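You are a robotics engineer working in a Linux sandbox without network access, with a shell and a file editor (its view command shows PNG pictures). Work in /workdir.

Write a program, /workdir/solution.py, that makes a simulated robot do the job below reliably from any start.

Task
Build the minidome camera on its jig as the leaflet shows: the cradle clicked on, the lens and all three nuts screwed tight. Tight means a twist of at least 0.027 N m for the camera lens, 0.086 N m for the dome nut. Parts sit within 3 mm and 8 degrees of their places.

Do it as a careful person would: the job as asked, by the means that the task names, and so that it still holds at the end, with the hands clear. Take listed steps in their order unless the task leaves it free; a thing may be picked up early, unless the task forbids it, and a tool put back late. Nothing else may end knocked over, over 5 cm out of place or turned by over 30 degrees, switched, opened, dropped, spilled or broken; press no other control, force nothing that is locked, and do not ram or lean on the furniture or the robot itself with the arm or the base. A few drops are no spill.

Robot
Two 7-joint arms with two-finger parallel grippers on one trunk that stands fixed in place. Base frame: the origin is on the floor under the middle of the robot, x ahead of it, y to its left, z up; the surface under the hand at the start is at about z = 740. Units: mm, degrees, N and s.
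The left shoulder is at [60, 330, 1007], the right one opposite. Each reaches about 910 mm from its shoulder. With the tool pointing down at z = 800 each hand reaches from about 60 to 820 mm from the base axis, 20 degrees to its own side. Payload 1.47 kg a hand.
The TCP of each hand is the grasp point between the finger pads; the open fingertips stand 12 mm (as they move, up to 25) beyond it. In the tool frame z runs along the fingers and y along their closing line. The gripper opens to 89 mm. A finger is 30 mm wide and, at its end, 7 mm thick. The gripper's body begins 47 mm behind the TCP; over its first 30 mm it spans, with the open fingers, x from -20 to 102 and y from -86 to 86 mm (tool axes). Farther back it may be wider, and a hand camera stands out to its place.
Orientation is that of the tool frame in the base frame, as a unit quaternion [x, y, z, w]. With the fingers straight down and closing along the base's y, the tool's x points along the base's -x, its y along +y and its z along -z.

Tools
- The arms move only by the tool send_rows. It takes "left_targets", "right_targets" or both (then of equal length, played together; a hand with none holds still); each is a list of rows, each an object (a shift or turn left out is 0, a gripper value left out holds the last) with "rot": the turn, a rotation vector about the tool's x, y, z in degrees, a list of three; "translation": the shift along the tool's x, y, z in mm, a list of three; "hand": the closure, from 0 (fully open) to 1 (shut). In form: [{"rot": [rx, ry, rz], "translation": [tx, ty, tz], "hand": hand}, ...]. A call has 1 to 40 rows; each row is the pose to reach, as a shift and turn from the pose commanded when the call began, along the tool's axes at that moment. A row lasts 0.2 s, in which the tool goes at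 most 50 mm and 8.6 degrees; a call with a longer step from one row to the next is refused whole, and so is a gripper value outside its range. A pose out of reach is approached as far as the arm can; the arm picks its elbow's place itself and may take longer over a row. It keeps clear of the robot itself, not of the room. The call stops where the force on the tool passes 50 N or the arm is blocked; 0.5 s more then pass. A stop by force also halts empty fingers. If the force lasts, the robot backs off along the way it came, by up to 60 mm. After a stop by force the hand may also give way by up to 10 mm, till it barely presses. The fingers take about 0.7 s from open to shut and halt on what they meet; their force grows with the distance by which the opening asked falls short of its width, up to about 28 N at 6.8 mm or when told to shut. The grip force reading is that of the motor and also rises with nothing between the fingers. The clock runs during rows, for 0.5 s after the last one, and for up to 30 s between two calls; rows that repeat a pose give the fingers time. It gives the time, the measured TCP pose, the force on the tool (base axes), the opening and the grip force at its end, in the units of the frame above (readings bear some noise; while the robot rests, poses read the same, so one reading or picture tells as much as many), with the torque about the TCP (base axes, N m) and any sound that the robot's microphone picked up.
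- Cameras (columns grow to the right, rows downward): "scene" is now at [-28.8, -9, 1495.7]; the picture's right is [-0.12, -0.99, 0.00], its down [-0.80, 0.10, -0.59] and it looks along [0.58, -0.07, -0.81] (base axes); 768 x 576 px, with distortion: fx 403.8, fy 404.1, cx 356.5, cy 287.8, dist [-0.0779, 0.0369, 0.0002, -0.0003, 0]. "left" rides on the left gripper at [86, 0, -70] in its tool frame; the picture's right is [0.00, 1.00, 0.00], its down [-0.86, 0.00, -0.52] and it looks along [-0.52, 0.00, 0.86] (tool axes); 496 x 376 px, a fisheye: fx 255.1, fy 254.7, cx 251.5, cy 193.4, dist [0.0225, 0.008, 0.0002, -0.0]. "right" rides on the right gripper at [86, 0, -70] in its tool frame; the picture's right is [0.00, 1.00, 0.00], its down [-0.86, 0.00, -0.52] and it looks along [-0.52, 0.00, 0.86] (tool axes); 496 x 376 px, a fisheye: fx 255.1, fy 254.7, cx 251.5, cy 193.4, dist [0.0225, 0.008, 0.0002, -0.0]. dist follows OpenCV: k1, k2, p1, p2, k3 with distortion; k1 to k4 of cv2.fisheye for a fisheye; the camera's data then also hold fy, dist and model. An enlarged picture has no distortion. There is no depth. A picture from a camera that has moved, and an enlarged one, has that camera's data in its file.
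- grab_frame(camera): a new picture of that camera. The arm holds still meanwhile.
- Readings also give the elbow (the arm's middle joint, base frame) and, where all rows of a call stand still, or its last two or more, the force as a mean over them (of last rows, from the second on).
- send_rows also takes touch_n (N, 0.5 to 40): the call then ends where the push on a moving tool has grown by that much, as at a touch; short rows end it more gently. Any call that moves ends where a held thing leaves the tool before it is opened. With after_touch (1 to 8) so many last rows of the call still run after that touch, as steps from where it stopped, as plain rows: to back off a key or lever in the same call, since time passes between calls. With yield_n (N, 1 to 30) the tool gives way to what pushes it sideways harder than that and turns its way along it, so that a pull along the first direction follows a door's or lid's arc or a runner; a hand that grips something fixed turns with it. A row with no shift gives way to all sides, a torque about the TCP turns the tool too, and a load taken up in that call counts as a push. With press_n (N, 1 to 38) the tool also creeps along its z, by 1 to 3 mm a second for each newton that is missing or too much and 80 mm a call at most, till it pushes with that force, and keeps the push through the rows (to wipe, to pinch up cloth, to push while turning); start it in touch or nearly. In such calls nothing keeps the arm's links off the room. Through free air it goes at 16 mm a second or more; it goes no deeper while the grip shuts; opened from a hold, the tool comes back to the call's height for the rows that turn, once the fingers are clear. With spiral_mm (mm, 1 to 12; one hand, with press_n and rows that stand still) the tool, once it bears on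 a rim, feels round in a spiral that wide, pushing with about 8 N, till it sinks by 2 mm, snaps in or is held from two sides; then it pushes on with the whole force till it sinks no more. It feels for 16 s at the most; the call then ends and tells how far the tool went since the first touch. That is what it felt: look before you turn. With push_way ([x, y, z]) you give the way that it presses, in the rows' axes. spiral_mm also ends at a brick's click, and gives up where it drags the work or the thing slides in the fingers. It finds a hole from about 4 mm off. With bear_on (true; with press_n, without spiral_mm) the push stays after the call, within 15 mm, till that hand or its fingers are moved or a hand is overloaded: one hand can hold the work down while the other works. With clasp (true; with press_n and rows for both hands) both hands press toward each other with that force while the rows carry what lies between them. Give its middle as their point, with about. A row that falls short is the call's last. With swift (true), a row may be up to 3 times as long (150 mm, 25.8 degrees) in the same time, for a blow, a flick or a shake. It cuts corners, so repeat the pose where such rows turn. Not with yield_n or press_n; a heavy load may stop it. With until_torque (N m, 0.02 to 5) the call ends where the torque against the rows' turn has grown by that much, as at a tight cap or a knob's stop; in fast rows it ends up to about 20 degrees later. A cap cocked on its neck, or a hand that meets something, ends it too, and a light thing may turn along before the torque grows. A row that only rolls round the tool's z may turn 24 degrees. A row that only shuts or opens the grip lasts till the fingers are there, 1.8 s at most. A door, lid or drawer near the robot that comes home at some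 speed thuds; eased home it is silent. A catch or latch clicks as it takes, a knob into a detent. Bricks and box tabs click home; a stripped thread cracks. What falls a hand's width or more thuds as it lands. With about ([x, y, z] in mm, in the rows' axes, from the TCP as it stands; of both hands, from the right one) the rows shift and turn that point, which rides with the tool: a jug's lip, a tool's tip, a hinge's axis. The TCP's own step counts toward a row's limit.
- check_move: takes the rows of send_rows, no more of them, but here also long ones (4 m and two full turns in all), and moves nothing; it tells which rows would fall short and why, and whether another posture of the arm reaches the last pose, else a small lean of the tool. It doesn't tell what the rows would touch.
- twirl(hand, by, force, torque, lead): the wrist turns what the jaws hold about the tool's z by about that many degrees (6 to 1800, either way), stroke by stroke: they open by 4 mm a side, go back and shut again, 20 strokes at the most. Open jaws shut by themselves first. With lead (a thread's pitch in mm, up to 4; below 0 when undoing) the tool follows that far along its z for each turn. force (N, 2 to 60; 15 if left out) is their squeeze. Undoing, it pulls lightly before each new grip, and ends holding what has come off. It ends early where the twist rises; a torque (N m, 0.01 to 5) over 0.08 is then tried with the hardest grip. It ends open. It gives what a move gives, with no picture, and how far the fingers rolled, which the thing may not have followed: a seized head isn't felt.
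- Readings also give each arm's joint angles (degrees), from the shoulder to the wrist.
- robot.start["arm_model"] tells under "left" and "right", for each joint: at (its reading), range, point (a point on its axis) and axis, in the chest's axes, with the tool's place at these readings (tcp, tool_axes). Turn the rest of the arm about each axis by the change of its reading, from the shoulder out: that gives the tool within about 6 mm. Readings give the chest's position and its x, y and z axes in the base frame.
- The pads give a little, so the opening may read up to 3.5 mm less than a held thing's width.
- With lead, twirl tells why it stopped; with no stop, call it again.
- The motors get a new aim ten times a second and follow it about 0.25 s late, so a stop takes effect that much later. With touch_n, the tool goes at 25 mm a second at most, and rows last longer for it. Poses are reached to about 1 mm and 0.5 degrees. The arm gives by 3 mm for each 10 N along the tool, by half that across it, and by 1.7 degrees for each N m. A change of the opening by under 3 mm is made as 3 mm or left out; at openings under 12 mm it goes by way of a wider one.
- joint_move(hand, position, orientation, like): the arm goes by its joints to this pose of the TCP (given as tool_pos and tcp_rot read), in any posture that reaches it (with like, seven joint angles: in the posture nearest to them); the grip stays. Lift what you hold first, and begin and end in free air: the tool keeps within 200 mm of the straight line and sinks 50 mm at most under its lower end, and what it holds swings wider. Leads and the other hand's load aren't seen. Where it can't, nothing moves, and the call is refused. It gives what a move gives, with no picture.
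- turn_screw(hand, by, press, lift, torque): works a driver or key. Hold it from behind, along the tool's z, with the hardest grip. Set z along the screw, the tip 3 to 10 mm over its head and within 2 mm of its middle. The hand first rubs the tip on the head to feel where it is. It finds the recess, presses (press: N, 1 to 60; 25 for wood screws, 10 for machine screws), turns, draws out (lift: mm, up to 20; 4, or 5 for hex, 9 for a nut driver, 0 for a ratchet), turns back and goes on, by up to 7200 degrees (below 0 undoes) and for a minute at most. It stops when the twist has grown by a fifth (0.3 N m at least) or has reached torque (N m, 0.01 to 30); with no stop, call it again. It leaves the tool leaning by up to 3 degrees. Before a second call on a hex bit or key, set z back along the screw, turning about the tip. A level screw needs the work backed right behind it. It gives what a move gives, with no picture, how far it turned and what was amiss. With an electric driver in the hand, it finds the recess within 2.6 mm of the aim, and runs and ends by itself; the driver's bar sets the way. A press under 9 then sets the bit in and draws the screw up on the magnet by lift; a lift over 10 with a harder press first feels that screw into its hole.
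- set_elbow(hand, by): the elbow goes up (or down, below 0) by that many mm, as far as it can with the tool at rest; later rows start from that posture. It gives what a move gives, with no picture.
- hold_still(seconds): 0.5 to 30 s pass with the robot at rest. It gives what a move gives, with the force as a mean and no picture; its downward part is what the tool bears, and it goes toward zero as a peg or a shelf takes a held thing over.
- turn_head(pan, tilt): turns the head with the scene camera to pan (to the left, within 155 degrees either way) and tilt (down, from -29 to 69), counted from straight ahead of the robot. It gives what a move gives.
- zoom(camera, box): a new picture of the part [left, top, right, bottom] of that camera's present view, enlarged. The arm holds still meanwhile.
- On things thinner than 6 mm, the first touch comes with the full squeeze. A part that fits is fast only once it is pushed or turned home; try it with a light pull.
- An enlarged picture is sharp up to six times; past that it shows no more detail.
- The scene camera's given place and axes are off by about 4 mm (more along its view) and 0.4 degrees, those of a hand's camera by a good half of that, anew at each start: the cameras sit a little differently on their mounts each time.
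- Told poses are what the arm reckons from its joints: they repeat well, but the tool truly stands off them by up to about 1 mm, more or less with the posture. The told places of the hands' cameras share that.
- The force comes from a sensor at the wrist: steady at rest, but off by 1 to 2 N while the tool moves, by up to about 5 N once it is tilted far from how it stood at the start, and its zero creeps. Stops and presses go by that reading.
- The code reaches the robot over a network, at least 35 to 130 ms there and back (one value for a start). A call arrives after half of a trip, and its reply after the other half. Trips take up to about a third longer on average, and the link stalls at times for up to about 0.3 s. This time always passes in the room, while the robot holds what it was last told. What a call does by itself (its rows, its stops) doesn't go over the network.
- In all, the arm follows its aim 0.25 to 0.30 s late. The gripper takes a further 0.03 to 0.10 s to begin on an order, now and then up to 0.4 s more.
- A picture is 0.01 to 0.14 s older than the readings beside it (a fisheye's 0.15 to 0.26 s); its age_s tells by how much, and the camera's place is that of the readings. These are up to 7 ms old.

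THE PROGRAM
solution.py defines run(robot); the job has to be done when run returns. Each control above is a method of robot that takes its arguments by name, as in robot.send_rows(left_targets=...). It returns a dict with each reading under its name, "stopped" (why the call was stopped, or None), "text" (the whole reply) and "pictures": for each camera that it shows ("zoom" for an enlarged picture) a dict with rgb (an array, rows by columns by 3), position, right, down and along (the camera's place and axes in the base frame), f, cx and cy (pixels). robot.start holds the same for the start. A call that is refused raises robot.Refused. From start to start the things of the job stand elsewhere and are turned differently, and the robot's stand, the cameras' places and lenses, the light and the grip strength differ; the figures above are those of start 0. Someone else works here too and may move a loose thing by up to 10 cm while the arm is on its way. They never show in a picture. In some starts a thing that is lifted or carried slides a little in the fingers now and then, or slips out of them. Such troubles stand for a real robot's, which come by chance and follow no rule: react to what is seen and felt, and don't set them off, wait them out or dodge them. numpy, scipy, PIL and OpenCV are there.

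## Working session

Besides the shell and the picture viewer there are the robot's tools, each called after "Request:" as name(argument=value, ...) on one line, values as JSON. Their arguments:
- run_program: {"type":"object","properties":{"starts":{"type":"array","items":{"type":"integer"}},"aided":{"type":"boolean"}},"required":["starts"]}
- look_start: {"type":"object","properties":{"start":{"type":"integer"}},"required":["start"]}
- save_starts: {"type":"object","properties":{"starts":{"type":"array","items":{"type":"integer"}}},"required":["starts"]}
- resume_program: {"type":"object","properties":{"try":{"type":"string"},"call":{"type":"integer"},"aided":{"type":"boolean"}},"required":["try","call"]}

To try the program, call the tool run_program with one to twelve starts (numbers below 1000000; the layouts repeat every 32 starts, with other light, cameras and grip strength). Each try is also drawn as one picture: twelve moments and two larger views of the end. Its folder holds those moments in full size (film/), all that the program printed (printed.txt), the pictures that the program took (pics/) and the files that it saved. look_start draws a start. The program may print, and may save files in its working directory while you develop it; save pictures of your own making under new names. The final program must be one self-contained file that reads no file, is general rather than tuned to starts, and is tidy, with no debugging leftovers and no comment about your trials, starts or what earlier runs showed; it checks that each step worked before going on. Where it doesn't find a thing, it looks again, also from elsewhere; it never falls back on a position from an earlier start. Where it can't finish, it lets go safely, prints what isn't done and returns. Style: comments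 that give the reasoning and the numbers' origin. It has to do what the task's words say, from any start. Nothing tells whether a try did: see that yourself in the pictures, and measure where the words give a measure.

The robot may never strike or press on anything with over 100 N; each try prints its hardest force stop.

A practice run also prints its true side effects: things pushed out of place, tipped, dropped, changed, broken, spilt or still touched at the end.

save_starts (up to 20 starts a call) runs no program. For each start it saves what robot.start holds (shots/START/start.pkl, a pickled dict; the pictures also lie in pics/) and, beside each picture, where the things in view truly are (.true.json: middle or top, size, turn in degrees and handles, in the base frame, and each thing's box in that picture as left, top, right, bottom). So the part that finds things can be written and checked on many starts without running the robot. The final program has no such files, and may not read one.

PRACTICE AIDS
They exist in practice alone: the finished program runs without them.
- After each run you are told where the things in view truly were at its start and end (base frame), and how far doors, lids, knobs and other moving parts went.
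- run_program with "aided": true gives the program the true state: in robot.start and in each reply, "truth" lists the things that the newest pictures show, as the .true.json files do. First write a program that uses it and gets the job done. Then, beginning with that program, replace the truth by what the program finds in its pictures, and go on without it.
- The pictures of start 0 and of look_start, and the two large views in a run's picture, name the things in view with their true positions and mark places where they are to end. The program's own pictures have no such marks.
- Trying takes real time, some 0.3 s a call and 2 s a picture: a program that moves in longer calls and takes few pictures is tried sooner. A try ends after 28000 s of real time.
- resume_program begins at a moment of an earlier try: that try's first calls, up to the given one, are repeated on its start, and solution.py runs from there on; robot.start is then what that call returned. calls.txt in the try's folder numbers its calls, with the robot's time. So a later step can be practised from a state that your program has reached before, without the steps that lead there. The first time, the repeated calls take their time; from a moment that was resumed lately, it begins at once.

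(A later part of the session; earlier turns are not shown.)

View /workdir/pics/a.png

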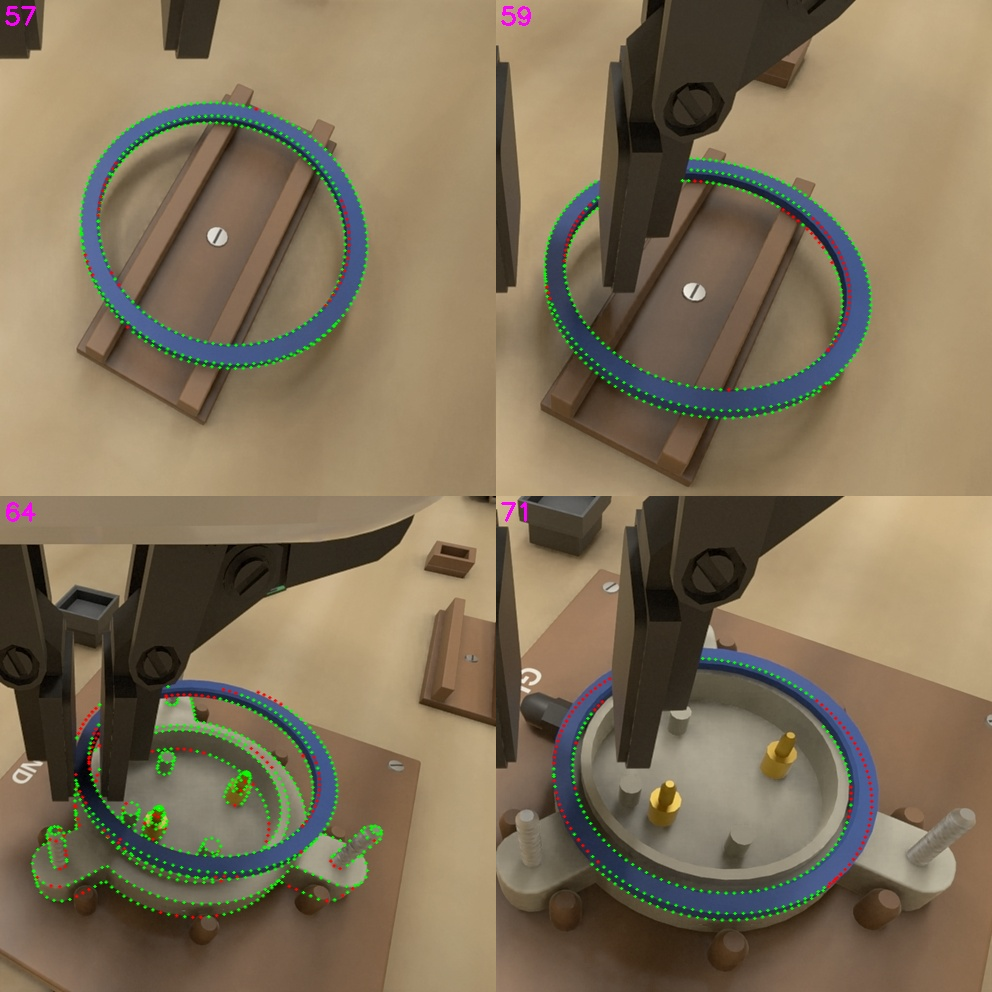

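```bash
cd /workdir; cp -r src dev/src_v2; grep -h -o -E "hand 1.00 .* w[0-9.]+/[0-9]+" runs/01[3-8]_*/printed.txt | grep -o -E "w[0-9.]+/[0-9]+" | sort | uniq -c | sort -k2 | awk '{printf "%s:%s ", $2, $1}'; echo; for r in runs/01[3-8]_*; do echo -n "$r "; grep -o -E "w8[0-9.]+/[1-9][0-9]" $r/printed.txt | sort | uniq -c | tr '\n' ' '; echo; done; cat dev/t_survey.py
```

```text
w0.0/23:1 w13.7/28:1 w13.9/28:1 w14.0/28:1 w14.1/28:2 w15.7/28:2 w16.0/27:1 w16.0/28:6 w24.1/27:1 w29.7/27:1 w38.4/28:1 w4.4/26:1 w5.2/26:1 w8.1/21:1 w8.1/5:1 w8.2/6:1 w84.0/27:2 w84.0/28:2 
runs/013_start14       2 w84.0/27       2 w84.0/28 
runs/013_start15       1 w84.0/28 
runs/014_start14 
runs/015_start14 
runs/016_start14       6 w84.0/28 
runs/016_start9       2 w84.0/27       4 w84.0/28 
runs/017_start9       2 w8.1/21       1 w8.1/22 
runs/018_start0       1 w84.0/26       6 w84.0/27 
runs/018_start9       2 w84.0/26       4 w84.0/27 
import sys; sys.path.insert(0,'dev')
from lib import *
NAME={'dome base':BASE,'dome cover':COVER,'blue sealing ring':SEAL,'camera board':BOARD,'sensor cradle':CRADLE,'sensor block':BLOCK,'camera lens':LENS,'infrared ring':INFRARED,'lens hood':HOOD,'dome nut':NUT}
ims=[]
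for f in sorted(glob.glob('runs/006_start*/survey.pkl')):
    d=pickle.load(open(f,'rb')); t0=time.time(); S=Survey([View(t) for t in d['tiles']]); t1=time.time()
    J,q=S.jig(); T=d['scene']['truth']; r=[t for t in T if 'sealing' in t['name']][0]['centre']
    err=J[:2,3]-[r[0]-97.6,r[1]-189.9]; known=S.cover(JIG,J); wall=S.wall(J)
    tall=wider_than(S.clutter(known),120)
    found=S.parts([*NAME.values(),NUT,NUT],tall); out=[]
    for k,p in found:
        known|=S.cover(k.bulk,p); out.append(int(min(norm(p[:2,3]-err-t['centre'][:2]) for t in T if NAME.get(t['name']) is k)))
    c=S.clutter(known); b=wider_than(c,50)
    im=(S.rgb*.8).astype(np.uint8); im[c]=(0,255,0); im[b]=(255,255,0); im[tall]=(255,0,0); im[:,int(wall-MAP_CORNER[1])]=(0,0,255)
    ims.append(cv2.resize(im[::-1,::-1,::-1],None,fx=.42,fy=.42,interpolation=cv2.INTER_AREA))
    print(f[9:16],'wall',round(wall-J[1,3]),len(found),out,round(time.time()-t0,1))
mosaic(ims,3,'pics/a.png')
```

```bash
cd /workdir && ls && wc -l src/*.py && cat src/10_geom.py src/20_solid.py src/30_parts.py
```

```text
dev
pics
runs
shots
solution.py
src
start0
   80 src/10_geom.py
  141 src/20_solid.py
  122 src/30_parts.py
  200 src/40_view.py
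  127 src/45_survey.py
  127 src/50_arm.py
  128 src/60_drive.py
  171 src/70_plan.py
  376 src/80_job.py
 1472 total
import itertools
from collections import namedtuple

import cv2
import numpy as np
from scipy import ndimage
from scipy.spatial.transform import Rotation


# ---------------------------------------------------------------- poses (4 x 4 matrices, mm and degrees)

def shift(x=0.0, y=0.0, z=0.0):
    pose = np.eye(4)
    pose[:3, 3] = x, y, z
    return pose


def turn(x=0.0, y=0.0, z=0.0):
    """A pure turn, given as a rotation vector."""
    pose = np.eye(4)
    pose[:3, :3] = cv2.Rodrigues(np.radians([x, y, z]).astype(float))[0]
    return pose


def upright(place, yaw=0.0):
    return shift(*place) @ turn(z=yaw)


def inverse(pose):
    back = np.eye(4)
    back[:3, :3] = pose[:3, :3].T
    back[:3, 3] = -pose[:3, :3].T @ pose[:3, 3]
    return back


def carry(pose, points):
    return np.asarray(points, float) @ pose[:3, :3].T + pose[:3, 3]


def rotvec(pose):
    return np.degrees(Rotation.from_matrix(pose[:3, :3]).as_rotvec())


def yaw_of(pose):
    return np.degrees(np.arctan2(pose[1, 0] - pose[0, 1], pose[0, 0] + pose[1, 1]))


def lean_of(pose):
    """Angle between the pose's z axis and the vertical, whether it points up or down."""
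    return np.degrees(np.arccos(min(1.0, abs(pose[2, 2]))))


def nudged(pose, step):
    """The pose shifted by step[:3] and turned about its own origin by step[3:], both along the base axes."""
    moved = turn(*step[3:]) @ pose
    moved[:3, 3] = pose[:3, 3] + step[:3]
    return moved


def gap(start, end):
    """The step for which nudged(start, step) is end."""
    return np.r_[end[:3, 3] - start[:3, 3], rotvec(end @ inverse(start))]


def raised(pose, height):
    return shift(z=height) @ pose


def wrapped(angle, period=360.0):
    return (angle + period / 2) % period - period / 2


def polar(radius, angle):
    return radius * np.array([np.cos(np.radians(angle)), np.sin(np.radians(angle))])


def norm(vector):
    return float(np.linalg.norm(vector))


# ---------------------------------------------------------------- shapes

class Solid:
    """A profile of (radius, height) corners, listed anticlockwise, swept round an upright axis.

    With a core (half sizes in x and y) the sweep follows a rectangle at that radius from the core:
    its corners are round, or sharp if square is set. That covers discs, rings, boxes, trays and lugs.
    """

    def __init__(self, profile, at=None, core=(0.0, 0.0), square=False):
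        self.profile = np.array(profile, float)
        self.at = np.eye(4) if at is None else at
        self.back = inverse(self.at)
        self.core, self.square = np.array(core, float), square
        self.low = np.r_[-self.core - self.profile[:, 0].max(), self.profile[:, 1].min()]
        self.high = np.r_[self.core + self.profile[:, 0].max(), self.profile[:, 1].max()]

    def contains(self, points):
        local = carry(self.back, points)
        inside = np.all((local > self.low) & (local < self.high), axis=1)
        local = local[inside]
        out = np.maximum(np.abs(local[:, :2]) - self.core, 0.0)
        radius = (out.max(axis=1) if self.square else np.hypot(*out.T)) + 1e-6
        odd = np.zeros(len(local), bool)
        for (r0, z0), (r1, z1) in zip(self.profile, np.roll(self.profile, -1, axis=0)):
            if z0 != z1:
                spans = (local[:, 2] >= z0) != (local[:, 2] >= z1)
                odd ^= spans & (radius < r0 + (local[:, 2] - z0) * (r1 - r0) / (z1 - z0))
        inside[inside] = odd
        return inside

    def _round_trip(self, radius, spacing):
        """Points of the sweep at one radius, and the outward direction at each."""
        points, outward = [], []
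        sides = self.core + (radius if self.square else 0.0)
        for quarter in range(4):
            normal = np.round(polar(1, 90 * quarter))
            length = sides[1 - quarter % 2]
            count = int(round(2 * length / spacing))
            along = ((np.arange(count) + 0.5) / max(count, 1) * 2 - 1) * length
            points.append(normal * (self.core + radius) + np.outer(along, [-normal[1], normal[0]]))
            outward.append(np.tile(normal, (count, 1)))
            if not self.square:
                count = max(2, int(round(radius * np.pi / 2 / spacing)))
                arc = polar(1, 90 * (quarter + (np.arange(count) + 0.5) / count)).T
                points.append(np.sign(arc) * self.core + radius * arc)
                outward.append(arc)
        return np.vstack(points), np.vstack(outward)

    def edges(self, eye, spacing):
        """Points on all creases and on the outline seen from eye: (point, direction, a point just inside)."""
        eye = carry(self.back, eye)
        found = []
        before, after = np.roll(self.profile, 1, axis=0), np.roll(self.profile, -1, axis=0)
        for earlier, corner, later in zip(before, self.profile, after):
            come, go = corner - earlier, later - corner
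            come, go = come / norm(come), go / norm(go)
            if corner[0] > 0:
                flat, outward = self._round_trip(corner[0], spacing)
                inward = np.array([-come[1] - go[1], come[0] + go[0]])
                ones = np.ones((len(flat), 1))
                found.append((np.c_[flat, corner[1] * ones], np.c_[-outward[:, 1], outward[:, 0], 0 * ones],
                              np.c_[inward[0] * outward, inward[1] * ones]))
            if go[1] == 0 or max(corner[0], later[0]) == 0:
                continue
            count = max(1, int(round(norm(later - corner) / spacing)))
            line = corner + np.outer((np.arange(count) + 0.5) / count, later - corner)
            for signs in ((1, 1), (-1, 1), (-1, -1), (1, -1)):
                ways = [np.array(signs, float)] if self.square else self._grazing(eye, signs, line.mean(0), go)
                for way in ways:
                    found.append((np.c_[self.core * signs + np.outer(line[:, 0], way), line[:, 1]],
                                  np.tile(np.r_[go[0] * way, go[1]], (count, 1)),
                                  np.tile(np.r_[-go[1] * way, go[0]], (count, 1))))
        points, directions, inward = (np.vstack(column) for column in zip(*found))
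        return carry(self.at, points), directions @ self.at[:3, :3].T, carry(self.at, points + 0.2 * inward)

    def _grazing(self, eye, signs, middle, slope):
        """Directions, within one round corner, in which a line of sight grazes the flank."""
        toward = eye[:2] - self.core * signs
        cosine = (middle[0] - slope[0] / slope[1] * (middle[1] - eye[2])) / max(norm(toward), 1e-6)
        if abs(cosine) >= 1:
            return []
        bearing, spread = np.degrees(np.arctan2(toward[1], toward[0])), np.degrees(np.arccos(cosine))
        return [way for way in (polar(1, bearing + spread), polar(1, bearing - spread)) if np.all(way * signs > 0)]


def rod(radius, bottom, top, at=None, chamfer=0.0, **shape):
    cap = [(radius, top - chamfer), (radius - chamfer, top)] if chamfer else [(radius, top)]
    return Solid([(0, bottom), (radius, bottom), *cap, (0, top)], at, **shape)


def box(length, width, bottom, top, at=None, chamfer=0.0):
    half = min(length, width) / 2
    return rod(half, bottom, top, at, chamfer, core=(length / 2 - half, width / 2 - half), square=True)


def inside_any(solids, points):
    inside = np.zeros(len(points), bool)
    for solid in solids:
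        inside |= solid.contains(points)
    return inside


def moved(solids, pose):
    return [Solid(s.profile, pose @ s.at, s.core, s.square) for s in solids]


def outline(solids):
    """Points all over the creases of a shape, enough to span its hull."""
    return np.vstack([solid.edges(solid.at[:3, 3] + [0, 0, 1000], 2.0)[0] for solid in solids])


def in_sight(points, eye, solids):
    """Which points the eye can see: steps along each line of sight, finer near the point."""
    toward = eye - points
    toward /= np.linalg.norm(toward, axis=1, keepdims=True)
    steps = np.r_[0.3, 0.7, 1.2, 2:12:1.0, 12:40:2.0, 40:120:4.0]
    free = np.ones(len(points), bool)
    for solid in solids:
        # Only the lines that cross the solid's bounding box need to be stepped along.
        start, way = carry(solid.back, points), toward @ solid.at[:3, :3] + 1e-9
        first, second = (solid.low - start) / way, (solid.high - start) / way
        enter, leave = np.minimum(first, second).max(axis=1), np.maximum(first, second).min(axis=1)
        line, step = np.nonzero((steps > enter[:, None]) & (steps < leave[:, None]) & free[:, None])
        free[line[solid.contains(points[line] + toward[line] * steps[step, None])]] = False
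    return free


def visible_edges(solids, eye, spacing, blockers=()):
    """Points and directions of the edges that the eye sees; seams within a joined body are no edges."""
    points, directions = [], []
    for solid in solids:
        on_edge, direction, within = solid.edges(eye, spacing)
        real = ~inside_any([other for other in solids if other is not solid], within)
        points.append(on_edge[real])
        directions.append(direction[real])
    points, directions = np.vstack(points), np.vstack(directions)
    seen = in_sight(points, eye, [*solids, *blockers])
    return points[seen], directions[seen]


# ---------------------------------------------------------------- the parts, as measured (mm)
# A part's origin is the middle of its underside. Assembled, its x axis points away from the gland.

THIRDS = (0, 120, 240)
PINS = ((15, 15), (-6, -15))
STUD_CIRCLE, STUD_TOP = 54.0, 31.5


def radial(radius, angle):
    return turn(z=angle) @ shift(radius)


def tube(inner, outer, bottom, top, at=None):
    return Solid([(inner, bottom), (outer, bottom), (outer, top), (inner, top)], at)


def spot(radius, height, at=None):
    """A flat round mark."""
    return rod(radius, height - 0.02, height, at)


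def peg(radius, bottom, top, tip, taper, at):
    return Solid([(0, bottom), (radius, bottom), (radius, top - taper), (tip, top), (0, top)], at)


class Kind:
    """One sort of part: its shape, how the fingers take it, and where it sits above the jig's top.

    period is the turn after which it looks the same (0 if it is round); width is what the fingers close on, with
    their tips at the height tip; ways are the hand's turns that fit its sides (None: any); seat is the height
    of its underside when it is home, and guide how much higher it is when it first meets what takes it.
    """

    def __init__(self, name, solids, period, width, tip, seat, guide,
                 ways=None, aside=0.0, across=(0.0,), drop=0.0, grips=None, thread=None, bulk=None):
        self.name, self.solids, self.period, self.seat, self.guide = name, solids, period, seat, guide
        self.width, self.tip, self.ways, self.aside, self.across = width, tip, ways, aside, across
        self.drop, self.thread, self.bulk = drop, thread, bulk or solids
        self.grips = grips or (width + 2, width - 2, 0)      # fingers that come at full speed flick a light part away
        self.height = max(carry(solid.at, solid.high)[2] for solid in self.bulk)
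        self.radius = np.hypot(*outline(solids)[:, :2].T).max()


Thread = namedtuple('Thread', 'pitch length torque swing')
SIDES = (0, 90, 180, 270)

# The jig's origin is the middle of its four screws, on its top.
JIG = [box(153.8, 158.4, -12, 0),
       *[rod(2.85, 0, 0.6, shift(x, y)) for x in (-67.6, 67.6) for y in (-70, 70)],
       *[peg(4, 0, 10, 2.25, 2.9, shift(x, side * y)) for side in (1, -1)
         for x, y in ((49.65, 13.6), (21.65, 41.6), (-16.55, 51.9), (-40.15, 38.3))]]
JIG_HEIGHT = RACK_HEIGHT = 12.0       # the rack is what the sealing ring waits on
NEST = shift(-2.35)

# The base is taken across its 84 mm drum, 4.3 mm off the middle: there the fingers pass between lugs and pegs.
BASE = Kind('dome base', [
    Solid([(0, 0), (42, 0), (42, 12), (34.55, 12), (34.55, 15.5), (31.9, 15.5), (31.9, 5), (0, 5)]),
    *[rod(9, 0, 11.9, radial(STUD_CIRCLE - 5, angle), core=(5, 0)) for angle in THIRDS],
    *[peg(2.5, 11.9, STUD_TOP, 1.4, 1.9, radial(STUD_CIRCLE, angle)) for angle in THIRDS],
    *[Solid([(0, 5), (3.85, 5), (3.85, 12), (2, 12), (2, 16.9), (0.9, 19.1), (0, 19.1)], shift(*at)) for at in PINS],
    *[rod(2.9, 5, 12, shift(*at)) for at in ((15, -15), (-15, 15), (-16, -15))],
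    peg(5.5, 0, 17.3, 3, 4.8, shift(-41.5, 0, 6.3) @ turn(y=-90))],
    period=360, width=84, tip=6.5, seat=0, guide=10, ways=(0, 180), aside=4.3, drop=1.0)
# The sealing ring squashes at 1 N and is pinched by its wall, 37 mm off its middle.
SEAL = Kind('sealing ring', [tube(36, 41, 0, 4)],
            period=0, width=7.5, tip=0.4, seat=12, guide=3.5, across=(37, -37), drop=2.0)
# The board is too thin for its edges and is taken by its plug.
BOARD = Kind('camera board', [
    box(42, 42, 0, 2), box(14, 14, 2, 12, chamfer=1.3), box(4.5, 18, 2, 7, shift(-18.5, 3)),
    box(12, 5, 2, 3, shift(-1.9, 17.7)), box(5, 12, 2, 3, shift(17.8, 0)), box(8, 5, 2, 3, shift(8.2, -17.7)),
    *[spot(2.8, 2.3, shift(*at)) for at in PINS]],
    period=360, width=14, tip=5.8, seat=12, guide=7.1, ways=(0, 180), aside=1.5, drop=2.0)
CRADLE = Kind('sensor cradle', [
    box(24, 24, 0, 10),
    Solid([(0, 10), (14.8, 10), (14.8, 19), (13.57, 19), (12.36, 17.8), (12.36, 12.2), (0, 12.2)], square=True)],
    period=90, width=29.6, tip=7.5, seat=14, guide=10, ways=SIDES)
BLOCK = Kind('sensor block', [
    box(24, 24, 0, 14.9), box(5, 5, 14.9, 15.2),
    Solid([(6.23, 14.9), (8.48, 14.9), (8.48, 19.9), (7.04, 19.9), (6.23, 19.05)])],
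    period=90, width=24, tip=7.8, seat=26.2, guide=6.8, ways=SIDES)
LENS = Kind('camera lens', [Solid([(0, 0), (6.1, 0), (6.1, 3.8), (8, 3.8), (8, 16.4), (7.3, 17.7), (5.8, 17.7),
                                   (0, 17.7)])],
            period=0, width=16, tip=5.5, seat=42.3, guide=3.8, thread=Thread(0.5, 1.9, 0.05, 64))
INFRARED = Kind('infrared ring', [
    tube(9.1, 19.95, 0, 7.95), *[spot(2.1, 8.5, radial(16.27, angle)) for angle in range(0, 360, 30)]],
    period=30, width=39.9, tip=1.5, seat=41.1, guide=19)
# The hood is soft: squeezed by 0.7 mm it is held, and its bore still clears the lens.
HOOD = Kind('lens hood', [Solid([(8.63, 0), (12.47, 0), (12.47, 10.9), (9.45, 10.9), (8.63, 10.1)])],
            period=0, width=24.9, tip=2.0, seat=49.1, guide=11, grips=(28.2, 24.2))
# The clear dome gives no edges to rely on, but it is in the way, and it is what the fingers take.
COVER = Kind('dome cover', [
    Solid([(34, 0), (42, 0), (42, 6), (26.8, 12), (26.7, 12), (26.7, 6)]),
    *[tube(2.93, 9, 0, 5.9, radial(STUD_CIRCLE, angle)) for angle in THIRDS],
    *[box(9, 16, 0, 5.9, radial(45, angle)) for angle in THIRDS]],
    period=120, width=58.8, tip=13.5, seat=16, guide=15.5,
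    bulk=[*[rod(*step) for step in ((42, 0, 7), (37, 7, 9), (33, 9, 11), (29.4, 11, 37), (27, 37, 46), (21, 46, 55.5))],
          *[rod(9, 0, 5.9, radial(STUD_CIRCLE - 5, angle), core=(5, 0)) for angle in THIRDS]])
NUT = Kind('dome nut', [Solid([(2.82, 0), (6, 0), (6, 3.9), (8.5, 3.9), (8.5, 14), (2.82, 14)])],
           period=0, width=17, tip=6.5, seat=21.9, guide=9.6, thread=Thread(0.8, 7.0, 0.10, 32))


CLOSED = BASE.solids + moved(COVER.solids, shift(z=COVER.seat))      # the base with the cover on it


def fingers(opening):
    """The two fingertips in the tool frame: a 2 mm pad on a slightly larger plate."""
    solids = []
    for side in (1, -1):
        at = shift(0, side * opening / 2, tip_depth(opening)) @ turn(x=-90 * side)
        solids += [rod(3.4, 0, 2.05, shift(z=-21.1) @ at, core=(11.4, 15.6)),
                   rod(4.3, 2.05, 7.05, shift(z=-20.7) @ at, core=(11.65, 15.7))]
    return solids


def knuckles(opening):
    """What else of the gripper can hide things from the hand camera."""
    tip, half = tip_depth(opening), opening / 2
    return [box(56, 104, -90, -47),
            *[box(20, 6.5, tip - 50, tip - 9, shift(0, side * (half + 10.4))) for side in (1, -1)],
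            *[box(24, 34, tip - 70, tip - 39, shift(0, side * (half + 17))) for side in (1, -1)]]
```

```bash
cd /workdir && cat src/40_view.py src/45_survey.py
```

```text
# ---------------------------------------------------------------- pictures and model fitting

def camera_pose(picture):
    pose = np.eye(4)
    pose[:3] = np.column_stack([picture[key] for key in ('right', 'down', 'along', 'position')])
    pose[:3, :3] = Rotation.from_matrix(pose[:3, :3]).as_matrix()
    return pose


class View:
    """One picture with the camera that took it."""

    def __init__(self, picture):
        self.rgb = picture['rgb']
        self.pose = camera_pose(picture)
        self.focus = np.array([picture['f'], picture.get('fy', picture['f'])])
        self.centre = np.array([picture['cx'], picture['cy']])
        self.model, self.dist = picture.get('model'), picture.get('dist')
        self.size = np.array(self.rgb.shape[1::-1])
        self.smooth = cv2.GaussianBlur(self.rgb.astype(np.float32), (0, 0), 0.9)
        # Most of any picture is plain surface, so its median slope is the slope that grain alone gives.
        self.grain = float(np.median(np.linalg.norm(self.smooth[2:] - self.smooth[:-2], axis=2))) / 2
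        self.silhouettes = False       # set where only the outline of black, convex shapes is to be used

    @property
    def eye(self):
        return self.pose[:3, 3]

    def project(self, points, pose=None):
        local = carry(inverse(self.pose if pose is None else pose), np.atleast_2d(points))
        flat = local[:, :2] / np.maximum(local[:, 2:], 1e-3)
        if self.model == 'fisheye':
            off = np.hypot(*local[:, :2].T)[:, None] + 1e-9
            angle = np.arctan2(off, local[:, 2:])
            flat = local[:, :2] / off * angle * np.polyval([*self.dist[::-1], 1], angle ** 2)
        elif self.model:
            flat *= np.polyval([self.dist[4], self.dist[1], self.dist[0], 1], (flat ** 2).sum(axis=1))[:, None]
        return flat * self.focus + self.centre

    def shows(self, pixels, margin=0):
        return np.all((pixels >= margin) & (pixels <= self.size - 1 - margin), axis=1)

    def window(self, point, radius, pose=None):
        """The box of pixels round a ball, moved to lie within the picture."""
        pose = self.pose if pose is None else pose
        half = np.clip(radius / norm(point - pose[:3, 3]) * self.focus[0], self.size[1] / 12, self.size[1] / 2 - 1)
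        middle = np.clip(self.project(point, pose)[0], half, self.size - 1 - half)
        return [int(round(edge)) for edge in (*middle - half, *middle + half)]

    def scale(self, point):
        """Pixels per mm at a point."""
        return self.focus[0] / carry(inverse(self.pose), point)[2]

    def sample(self, pixels):
        """Colours at a rows x columns x 2 array of pixel positions."""
        pixels = pixels.astype(np.float32)
        return cv2.remap(self.smooth, pixels[..., 0], pixels[..., 1], cv2.INTER_LINEAR,
                         borderMode=cv2.BORDER_REPLICATE)


class Trace:
    """The visible edges of a shape in one view, each with the image edge that lies next to it."""

    def __init__(self, view, solids, pose, blockers=(), pixels_apart=5.0):
        self.view = view
        back = inverse(pose)
        spacing = pixels_apart / view.scale(pose[:3, 3])
        self.points, self.directions = visible_edges(solids, carry(back, view.eye), spacing, moved(blockers, back))
        shown = view.shows(view.project(carry(pose, self.points)), 4)
        self.points, self.directions = self.points[shown], self.directions[shown]
        self.lay(pose)
        if view.silhouettes:
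            mask = np.zeros(view.size[::-1], np.uint8)
            for solid in moved(solids, pose) + list(blockers):
                cv2.fillConvexPoly(mask, cv2.convexHull(np.round(view.project(outline([solid]))).astype(np.int32)), 1)
            sides = [np.round(self.pixels + side * self.across).astype(int) for side in (-2, 2)]
            outer = ~np.all([mask[side[:, 1], side[:, 0]] for side in sides], axis=0)
            self.points, self.directions = self.points[outer], self.directions[outer]
            self.lay(pose)

    def lay(self, pose):
        self.pixels = self.view.project(carry(pose, self.points))
        along = self.view.project(carry(pose, self.points + 0.1 * self.directions)) - self.pixels
        self.along = along / (np.linalg.norm(along, axis=1, keepdims=True) + 1e-9)
        self.across = self.along[:, ::-1] * [1, -1]

    def match(self, pose, reach):
        """Looks across each edge for a step in colour, preferring clear steps that lie near."""
        self.lay(pose)
        if not len(self.points):
            self.offset, self.weight, self.found = np.zeros(0), np.zeros(0), self.pixels
            return
        half = int(np.ceil(reach)) + 2
        offsets = np.arange(-half, half + 1)
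        grid = self.pixels[:, None] + offsets[:, None] * self.across[:, None]
        strip = sum(self.view.sample(grid + side * self.along[:, None]) for side in (-1.5, 0.0, 1.5)) / 3
        slope = np.linalg.norm(strip[:, 2:] - strip[:, :-2], axis=2) / 2
        left, middle, right = slope[:, :-2], slope[:, 1:-1], slope[:, 2:]
        peak = (middle > left) & (middle >= right) & (middle > 2.5 * self.view.grain)
        where = offsets[2:-2] + 0.5 * (right - left) / np.maximum(2 * middle - left - right, 1e-6) * peak
        clear = middle / (middle + 6 * self.view.grain) * peak
        best = np.arange(len(where)), np.argmax(clear * np.exp(-(where / reach) ** 2), axis=1)
        self.offset, self.weight = where[best], clear[best]
        self.found = self.pixels + self.offset[:, None] * self.across

    def misses(self, pose, camera=None):
        """Distances in pixels from the matched image edges to the shape's edges at another pose."""
        return ((self.view.project(carry(pose, self.points), camera) - self.found) * self.across).sum(axis=1)

    def support(self):
        """The share of the edges that lie on an image edge."""
        return float(np.mean((self.weight > 0) & (np.abs(self.offset) < 1.2))) if len(self.points) else 0.0


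def adjust(traces, misses, spread, reach):
    """One robust Gauss-Newton step for misses(step), held to zero by the prior spread of each unknown."""
    spread = np.array(spread, float)
    free = np.nonzero(spread)[0]
    miss = misses(np.zeros(len(spread)))
    slopes = np.column_stack([(misses(0.01 * np.eye(len(spread))[k]) - miss) / 0.01 for k in free])
    clear = np.concatenate([trace.weight for trace in traces])
    step = np.zeros(len(free))
    for _ in range(4):
        weight = clear / (1 + ((miss + slopes @ step) / (0.35 * reach)) ** 2) ** 2
        information = slopes.T @ (slopes * weight[:, None]) + np.diag(spread[free] ** -2.0)
        step = -np.linalg.solve(information, slopes.T @ (weight * miss))
    whole = np.zeros(len(spread))
    whole[free] = step
    return whole


def fit(view, solids, pose, spread, blockers=(), reaches=(5, 3, 2, 1.5)):
    """Draws a shape onto the image's edges. Returns its pose and the share of edges that agree."""
    for reach in reaches:
        trace = Trace(view, solids, pose, blockers)
        if len(trace.points) < 12:
            return pose, 0.0
        for _ in range(3):
            trace.match(pose, reach)
            pose = nudged(pose, adjust([trace], lambda step: trace.misses(nudged(pose, step)), spread, reach))
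    trace.match(pose, reaches[-1])
    return pose, trace.support()


def search(view, solids, poses, distance, blockers=(), keep=1):
    """Slides each pose level by up to distance, scoring the slopes across its edges. Returns the best few."""
    place = poses[0][:3, 3]
    shrink = min(1.0, 2.5 / view.scale(place))      # 2.5 px a mm is fine enough to start a fit from
    per_mm = (view.project(place + np.eye(3)[:2]) - view.project(place)).T * shrink
    half = int(distance * np.linalg.norm(per_mm, 2)) + 1
    traces = [Trace(view, solids, pose, blockers, pixels_apart=4 / shrink) for pose in poses]
    spots = [np.round((trace.pixels + 0.5) * shrink - 0.5).astype(int) for trace in traces]
    if not len(np.vstack(spots)):
        return []
    small = cv2.resize(view.smooth, None, fx=shrink, fy=shrink, interpolation=cv2.INTER_AREA)
    low, high = np.vstack(spots).min(axis=0), np.vstack(spots).max(axis=0) + 2 * half + 1
    small = cv2.copyMakeBorder(small, *[half] * 4, cv2.BORDER_REPLICATE)[low[1]:high[1], low[0]:high[0]]
    slope_x, slope_y = cv2.Sobel(small, -1, 1, 0) / 8, cv2.Sobel(small, -1, 0, 1) / 8
    layers = []
    for cosine, sine in polar(1, np.arange(12) * 15.0).T.astype(np.float32):
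        across = np.linalg.norm(cosine * slope_x + sine * slope_y, axis=2)
        along = np.linalg.norm(cosine * slope_y - sine * slope_x, axis=2)
        lined_up = np.maximum(across - 1.5 * along, 0)
        layers.append(cv2.GaussianBlur(lined_up / (lined_up + 10 * view.grain), (0, 0), 1.0))
    moves = np.stack(np.meshgrid(*[np.arange(-half, half + 1)] * 2), axis=-1) @ np.linalg.inv(per_mm).T
    allowed = np.linalg.norm(moves, axis=2) <= distance
    found = []
    for pose, trace, pixels in zip(poses, traces, spots):
        bins = np.round(np.degrees(np.arctan2(trace.across[:, 1], trace.across[:, 0])) / 15).astype(int) % 12
        score = np.zeros(allowed.shape, np.float32)
        for (column, row), k in zip(pixels - low, bins):
            score += layers[k][row:row + 2 * half + 1, column:column + 2 * half + 1]
        peaks = (score == cv2.dilate(score, np.ones((5, 5)))) & allowed
        for k in np.argsort(-score[peaks])[:keep]:
            found.append((-score[peaks][k] / max(len(bins), 12), len(found), shift(*moves[peaks][k]) @ pose))
    return [pose for _, _, pose in sorted(found)[:keep]]


def locate(view, solids, poses, distance, spread, blockers=(), keep=3):
    """Search, then fit. Returns the best pose and the share of its edges that agree with the picture."""
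    fits = [fit(view, solids, pose, spread, blockers) for pose in search(view, solids, poses, distance, blockers, keep)]
    return max(fits, key=lambda found: found[1], default=(poses[0], 0.0))


def sight(view, solids, pose, distance, blockers, turns=None):
    """Locates a shape that should stand level at the height of pose; turns are the yaws to try, unless it's round.

    A camera is surest of direction and least sure of distance. So the distance is left free in the fit, and the
    shape is then slid along the line of sight back to its known height. Returns that pose, how much higher the
    shape seemed to be, and the share of its edges that agree.
    """
    found, support = locate(view, solids, [pose @ turn(z=yaw) for yaw in turns or (0,)], distance,
                            [3, 3, 2, 0, 0, 3 if turns else 0], blockers)
    if not support:
        return pose, 0.0, 0.0
    along = carry(found, Trace(view, solids, found, blockers).points).mean(axis=0) - view.eye
    rise = found[2, 3] - pose[2, 3]
    return shift(*(-along * rise / along[2])) @ found, rise, support


# ---------------------------------------------------------------- the bench from above

TABLE = 740.0
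MAP_CORNER, MAP_SIZE = np.array([270.0, -660.0]), (740, 1200)      # all that the arms can reach, 1 mm a cell
# Colours as logarithms of (brightness, red over green, blue over green), each relative to the wood around,
# which takes out the light and the camera's cast.
COLOURS = {'wood': [(0.1, 0, 0), (-0.3, 0, 0), (-0.6, 0, 0), (0.25, -0.1, 0.02)],
           'pale': [(0.2, -0.15, 0.2), (-0.2, -0.14, 0.22)], 'slate': [(-0.7, -0.19, 0.35)],
           'black': [(-1.5, -0.1, 0.2), (-1.1, -0.08, 0.17)], 'blue': [(-0.7, -0.7, 0.95)],
           'green': [(-0.5, -0.9, -0.2)], 'red': [(-1.2, 0.65, 0.25), (-0.6, 0.5, 0.2)],
           'brass': [(-0.7, 0.2, -1.0)], 'brown': [(-0.5, 0.19, -0.06), (-1.1, 0.22, -0.05)]}
# What each part shows from above: the colours that join into its patch, and that patch's usual area in mm2.
PATCHES = {BASE: (('pale',), 6500), COVER: (('pale',), 4600), SEAL: (('blue',), 1400), BOARD: (('green',), 1100),
           INFRARED: (('red',), 1100), NUT: (('brass',), 340), CRADLE: (('slate', 'black'), 1200),
           BLOCK: (('pale', 'slate', 'black', 'blue'), 600), HOOD: (('slate', 'black'), 580),
           LENS: (('slate', 'black', 'blue'), 330)}
LEVEL = [3, 3, 0, 0, 0, 3]       # spread for fitting a thing that stands level at a known height


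def disc(radius):
    return cv2.getStructuringElement(cv2.MORPH_ELLIPSE, (2 * radius + 1,) * 2)


class Survey:
    """Pictures laid side by side on the bench top (rows along x, columns along y) and sorted by colour."""

    def __init__(self, views):
        self.views = views
        cells = np.indices(MAP_SIZE).reshape(2, -1).T + MAP_CORNER
        points = np.c_[cells, np.full(len(cells), TABLE + 6)]
        self.rgb, inset = np.zeros((*MAP_SIZE, 3), np.float32), np.zeros(MAP_SIZE)
        for view in views:
            pixels = view.project(points).reshape(*MAP_SIZE, 2)
            within = np.minimum(pixels, view.size - 1 - pixels).min(axis=2)
            self.rgb[within > inset] = view.sample(pixels)[within > inset]
            inset = np.maximum(inset, within)
        self.rgb[inset == 0] = np.median(self.rgb[inset > 0], axis=0)
        logs = np.log(self.rgb + 4)
        colour = np.dstack([logs[..., 1], logs[..., 0] - logs[..., 1], logs[..., 2] - logs[..., 1]])
        # Wood is what most of the bench shows: first take it from the whole, then from 6 cm around each cell.
        self.classes = self._sorted(colour - np.median(colour[inset > 0], axis=0))
        wood = self.mask('wood').astype(np.float32)[..., None] + 1e-3
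        near = ndimage.gaussian_filter(np.dstack([colour * wood, wood])[::10, ::10], (6, 6, 0))
        self.classes = self._sorted(colour - cv2.resize(near[..., :3] / near[..., 3:], MAP_SIZE[::-1]))

    @staticmethod
    def _sorted(colour):
        weight = np.float32([0.3, 1, 0.8])       # brightness varies most, with the slope of a face and with shade
        return np.argmin([np.min([(((colour - np.float32(one)) * weight) ** 2).sum(axis=2) for one in some], axis=0)
                          for some in COLOURS.values()], axis=0)

    def mask(self, *names):
        return np.isin(self.classes, [list(COLOURS).index(name) for name in names]).astype(np.uint8)

    def patches(self, names, area):
        """Middles of the patches of these colours with about that area; fringes under 3 mm wide are dropped."""
        mask = cv2.morphologyEx(self.mask(*names), cv2.MORPH_OPEN, disc(1))
        _, _, stats, middles = cv2.connectedComponentsWithStats(cv2.morphologyEx(mask, cv2.MORPH_CLOSE, disc(2)))
        return [middle[::-1] + MAP_CORNER for middle, size in zip(middles[1:], stats[1:, cv2.CC_STAT_AREA])
                if 0.45 < size / area < 1.9]

    def view_of(self, point):
        return max(self.views, key=lambda view: np.minimum(view.project(point), view.size - view.project(point)).min())

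    def jig(self):
        """The jig's pose and how well it fits; its pegs tell which way it faces."""
        found = [(None, 0.0)]
        for middle in self.patches(('brown',), 24000):
            place = np.r_[middle, TABLE + JIG_HEIGHT]
            poses = [upright(place, yaw) for yaw in range(0, 360, 5)]
            found.append(locate(self.view_of(place), JIG, poses, 30, LEVEL, keep=4))
        return max(found, key=lambda one: one[1])

    def wall(self, jig):
        """The y at which the bench meets the side wall: the sharpest step from dark to light right of the jig."""
        profile = np.log(np.median(self.rgb[:500, :int(jig[1, 3] - MAP_CORNER[1]) - 150, 1], axis=0) + 4)
        step = profile[6:] - profile[:-6]
        return MAP_CORNER[1] + (np.argmax(step) + 3 if step.max() > 0.1 else 0)

    def cover(self, solids, pose):
        """The cells that a shape hides, with 6 mm to spare."""
        eye, points = self.view_of(pose[:3, 3]).eye, carry(pose, outline(solids))
        cells = (eye + (points - eye) * (TABLE + 6 - eye[2]) / (points[:, 2:] - eye[2]))[:, :2] - MAP_CORNER
        mask = np.zeros(MAP_SIZE, np.uint8)
        cv2.fillConvexPoly(mask, cv2.convexHull(cells[:, ::-1].astype(np.int32)), 1)
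        return cv2.dilate(mask, disc(6)) > 0

    def clutter(self, known):
        """Cells with something on them that is not wood and not known; lone specks are dropped."""
        return cv2.morphologyEx((1 - self.mask('wood')) * ~known, cv2.MORPH_OPEN, disc(1)) > 0

    def parts(self, wanted, taken):
        """Finds the wanted kinds (one entry for each piece) outside the taken cells. Returns (kind, pose) pairs.

        Kinds whose patches look alike are told apart by their edges, the most telling shapes first. What fits
        clearly is dealt out first; a part that lies askew fits poorly and gets what is left.
        """
        wanted, taken, found = list(wanted), taken.copy(), []
        sightings = {kind: [(middle, *self._sighting(kind, middle)) for middle in self.patches(*PATCHES[kind])
                            if not taken[tuple((middle - MAP_CORNER).astype(int))]]
                     for kind in PATCHES if kind in wanted}
        for needed in (0.55, 0.25):
            for kind, seen in sightings.items():
                for middle, pose, support in sorted(seen, key=lambda one: -one[2]):
                    if kind in wanted and support > needed and not taken[tuple((middle - MAP_CORNER).astype(int))]:
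                        wanted.remove(kind)
                        found.append((kind, pose))
                        taken |= self.cover(kind.bulk, pose)
        return found

    def _sighting(self, kind, middle):
        view = self.view_of(np.r_[middle, TABLE])
        foot = TABLE + RACK_HEIGHT * (kind is SEAL)
        # A patch's middle is the middle of the part's body, seen at a slant.
        sight = np.r_[middle, TABLE + 6] - view.eye
        place = view.eye + sight * (foot + min(kind.height / 2, 10) - view.eye[2]) / sight[2]
        poses = [upright([*place[:2], foot], yaw) for yaw in np.arange(0, kind.period or 1, 7.5)]
        return locate(view, kind.solids, poses, 4 + kind.radius / 3, LEVEL, keep=3)


def wider_than(mask, width, gaps):
    """The parts of a mask that are at least this wide, once its gaps of up to twice that size are closed."""
    closed = ndimage.distance_transform_edt(ndimage.distance_transform_edt(~mask) <= gaps) > gaps
    core = ndimage.distance_transform_edt(ndimage.binary_fill_holes(closed)) > width / 2
    return ndimage.distance_transform_edt(~core) <= width / 2 + 2 if core.any() else core
```

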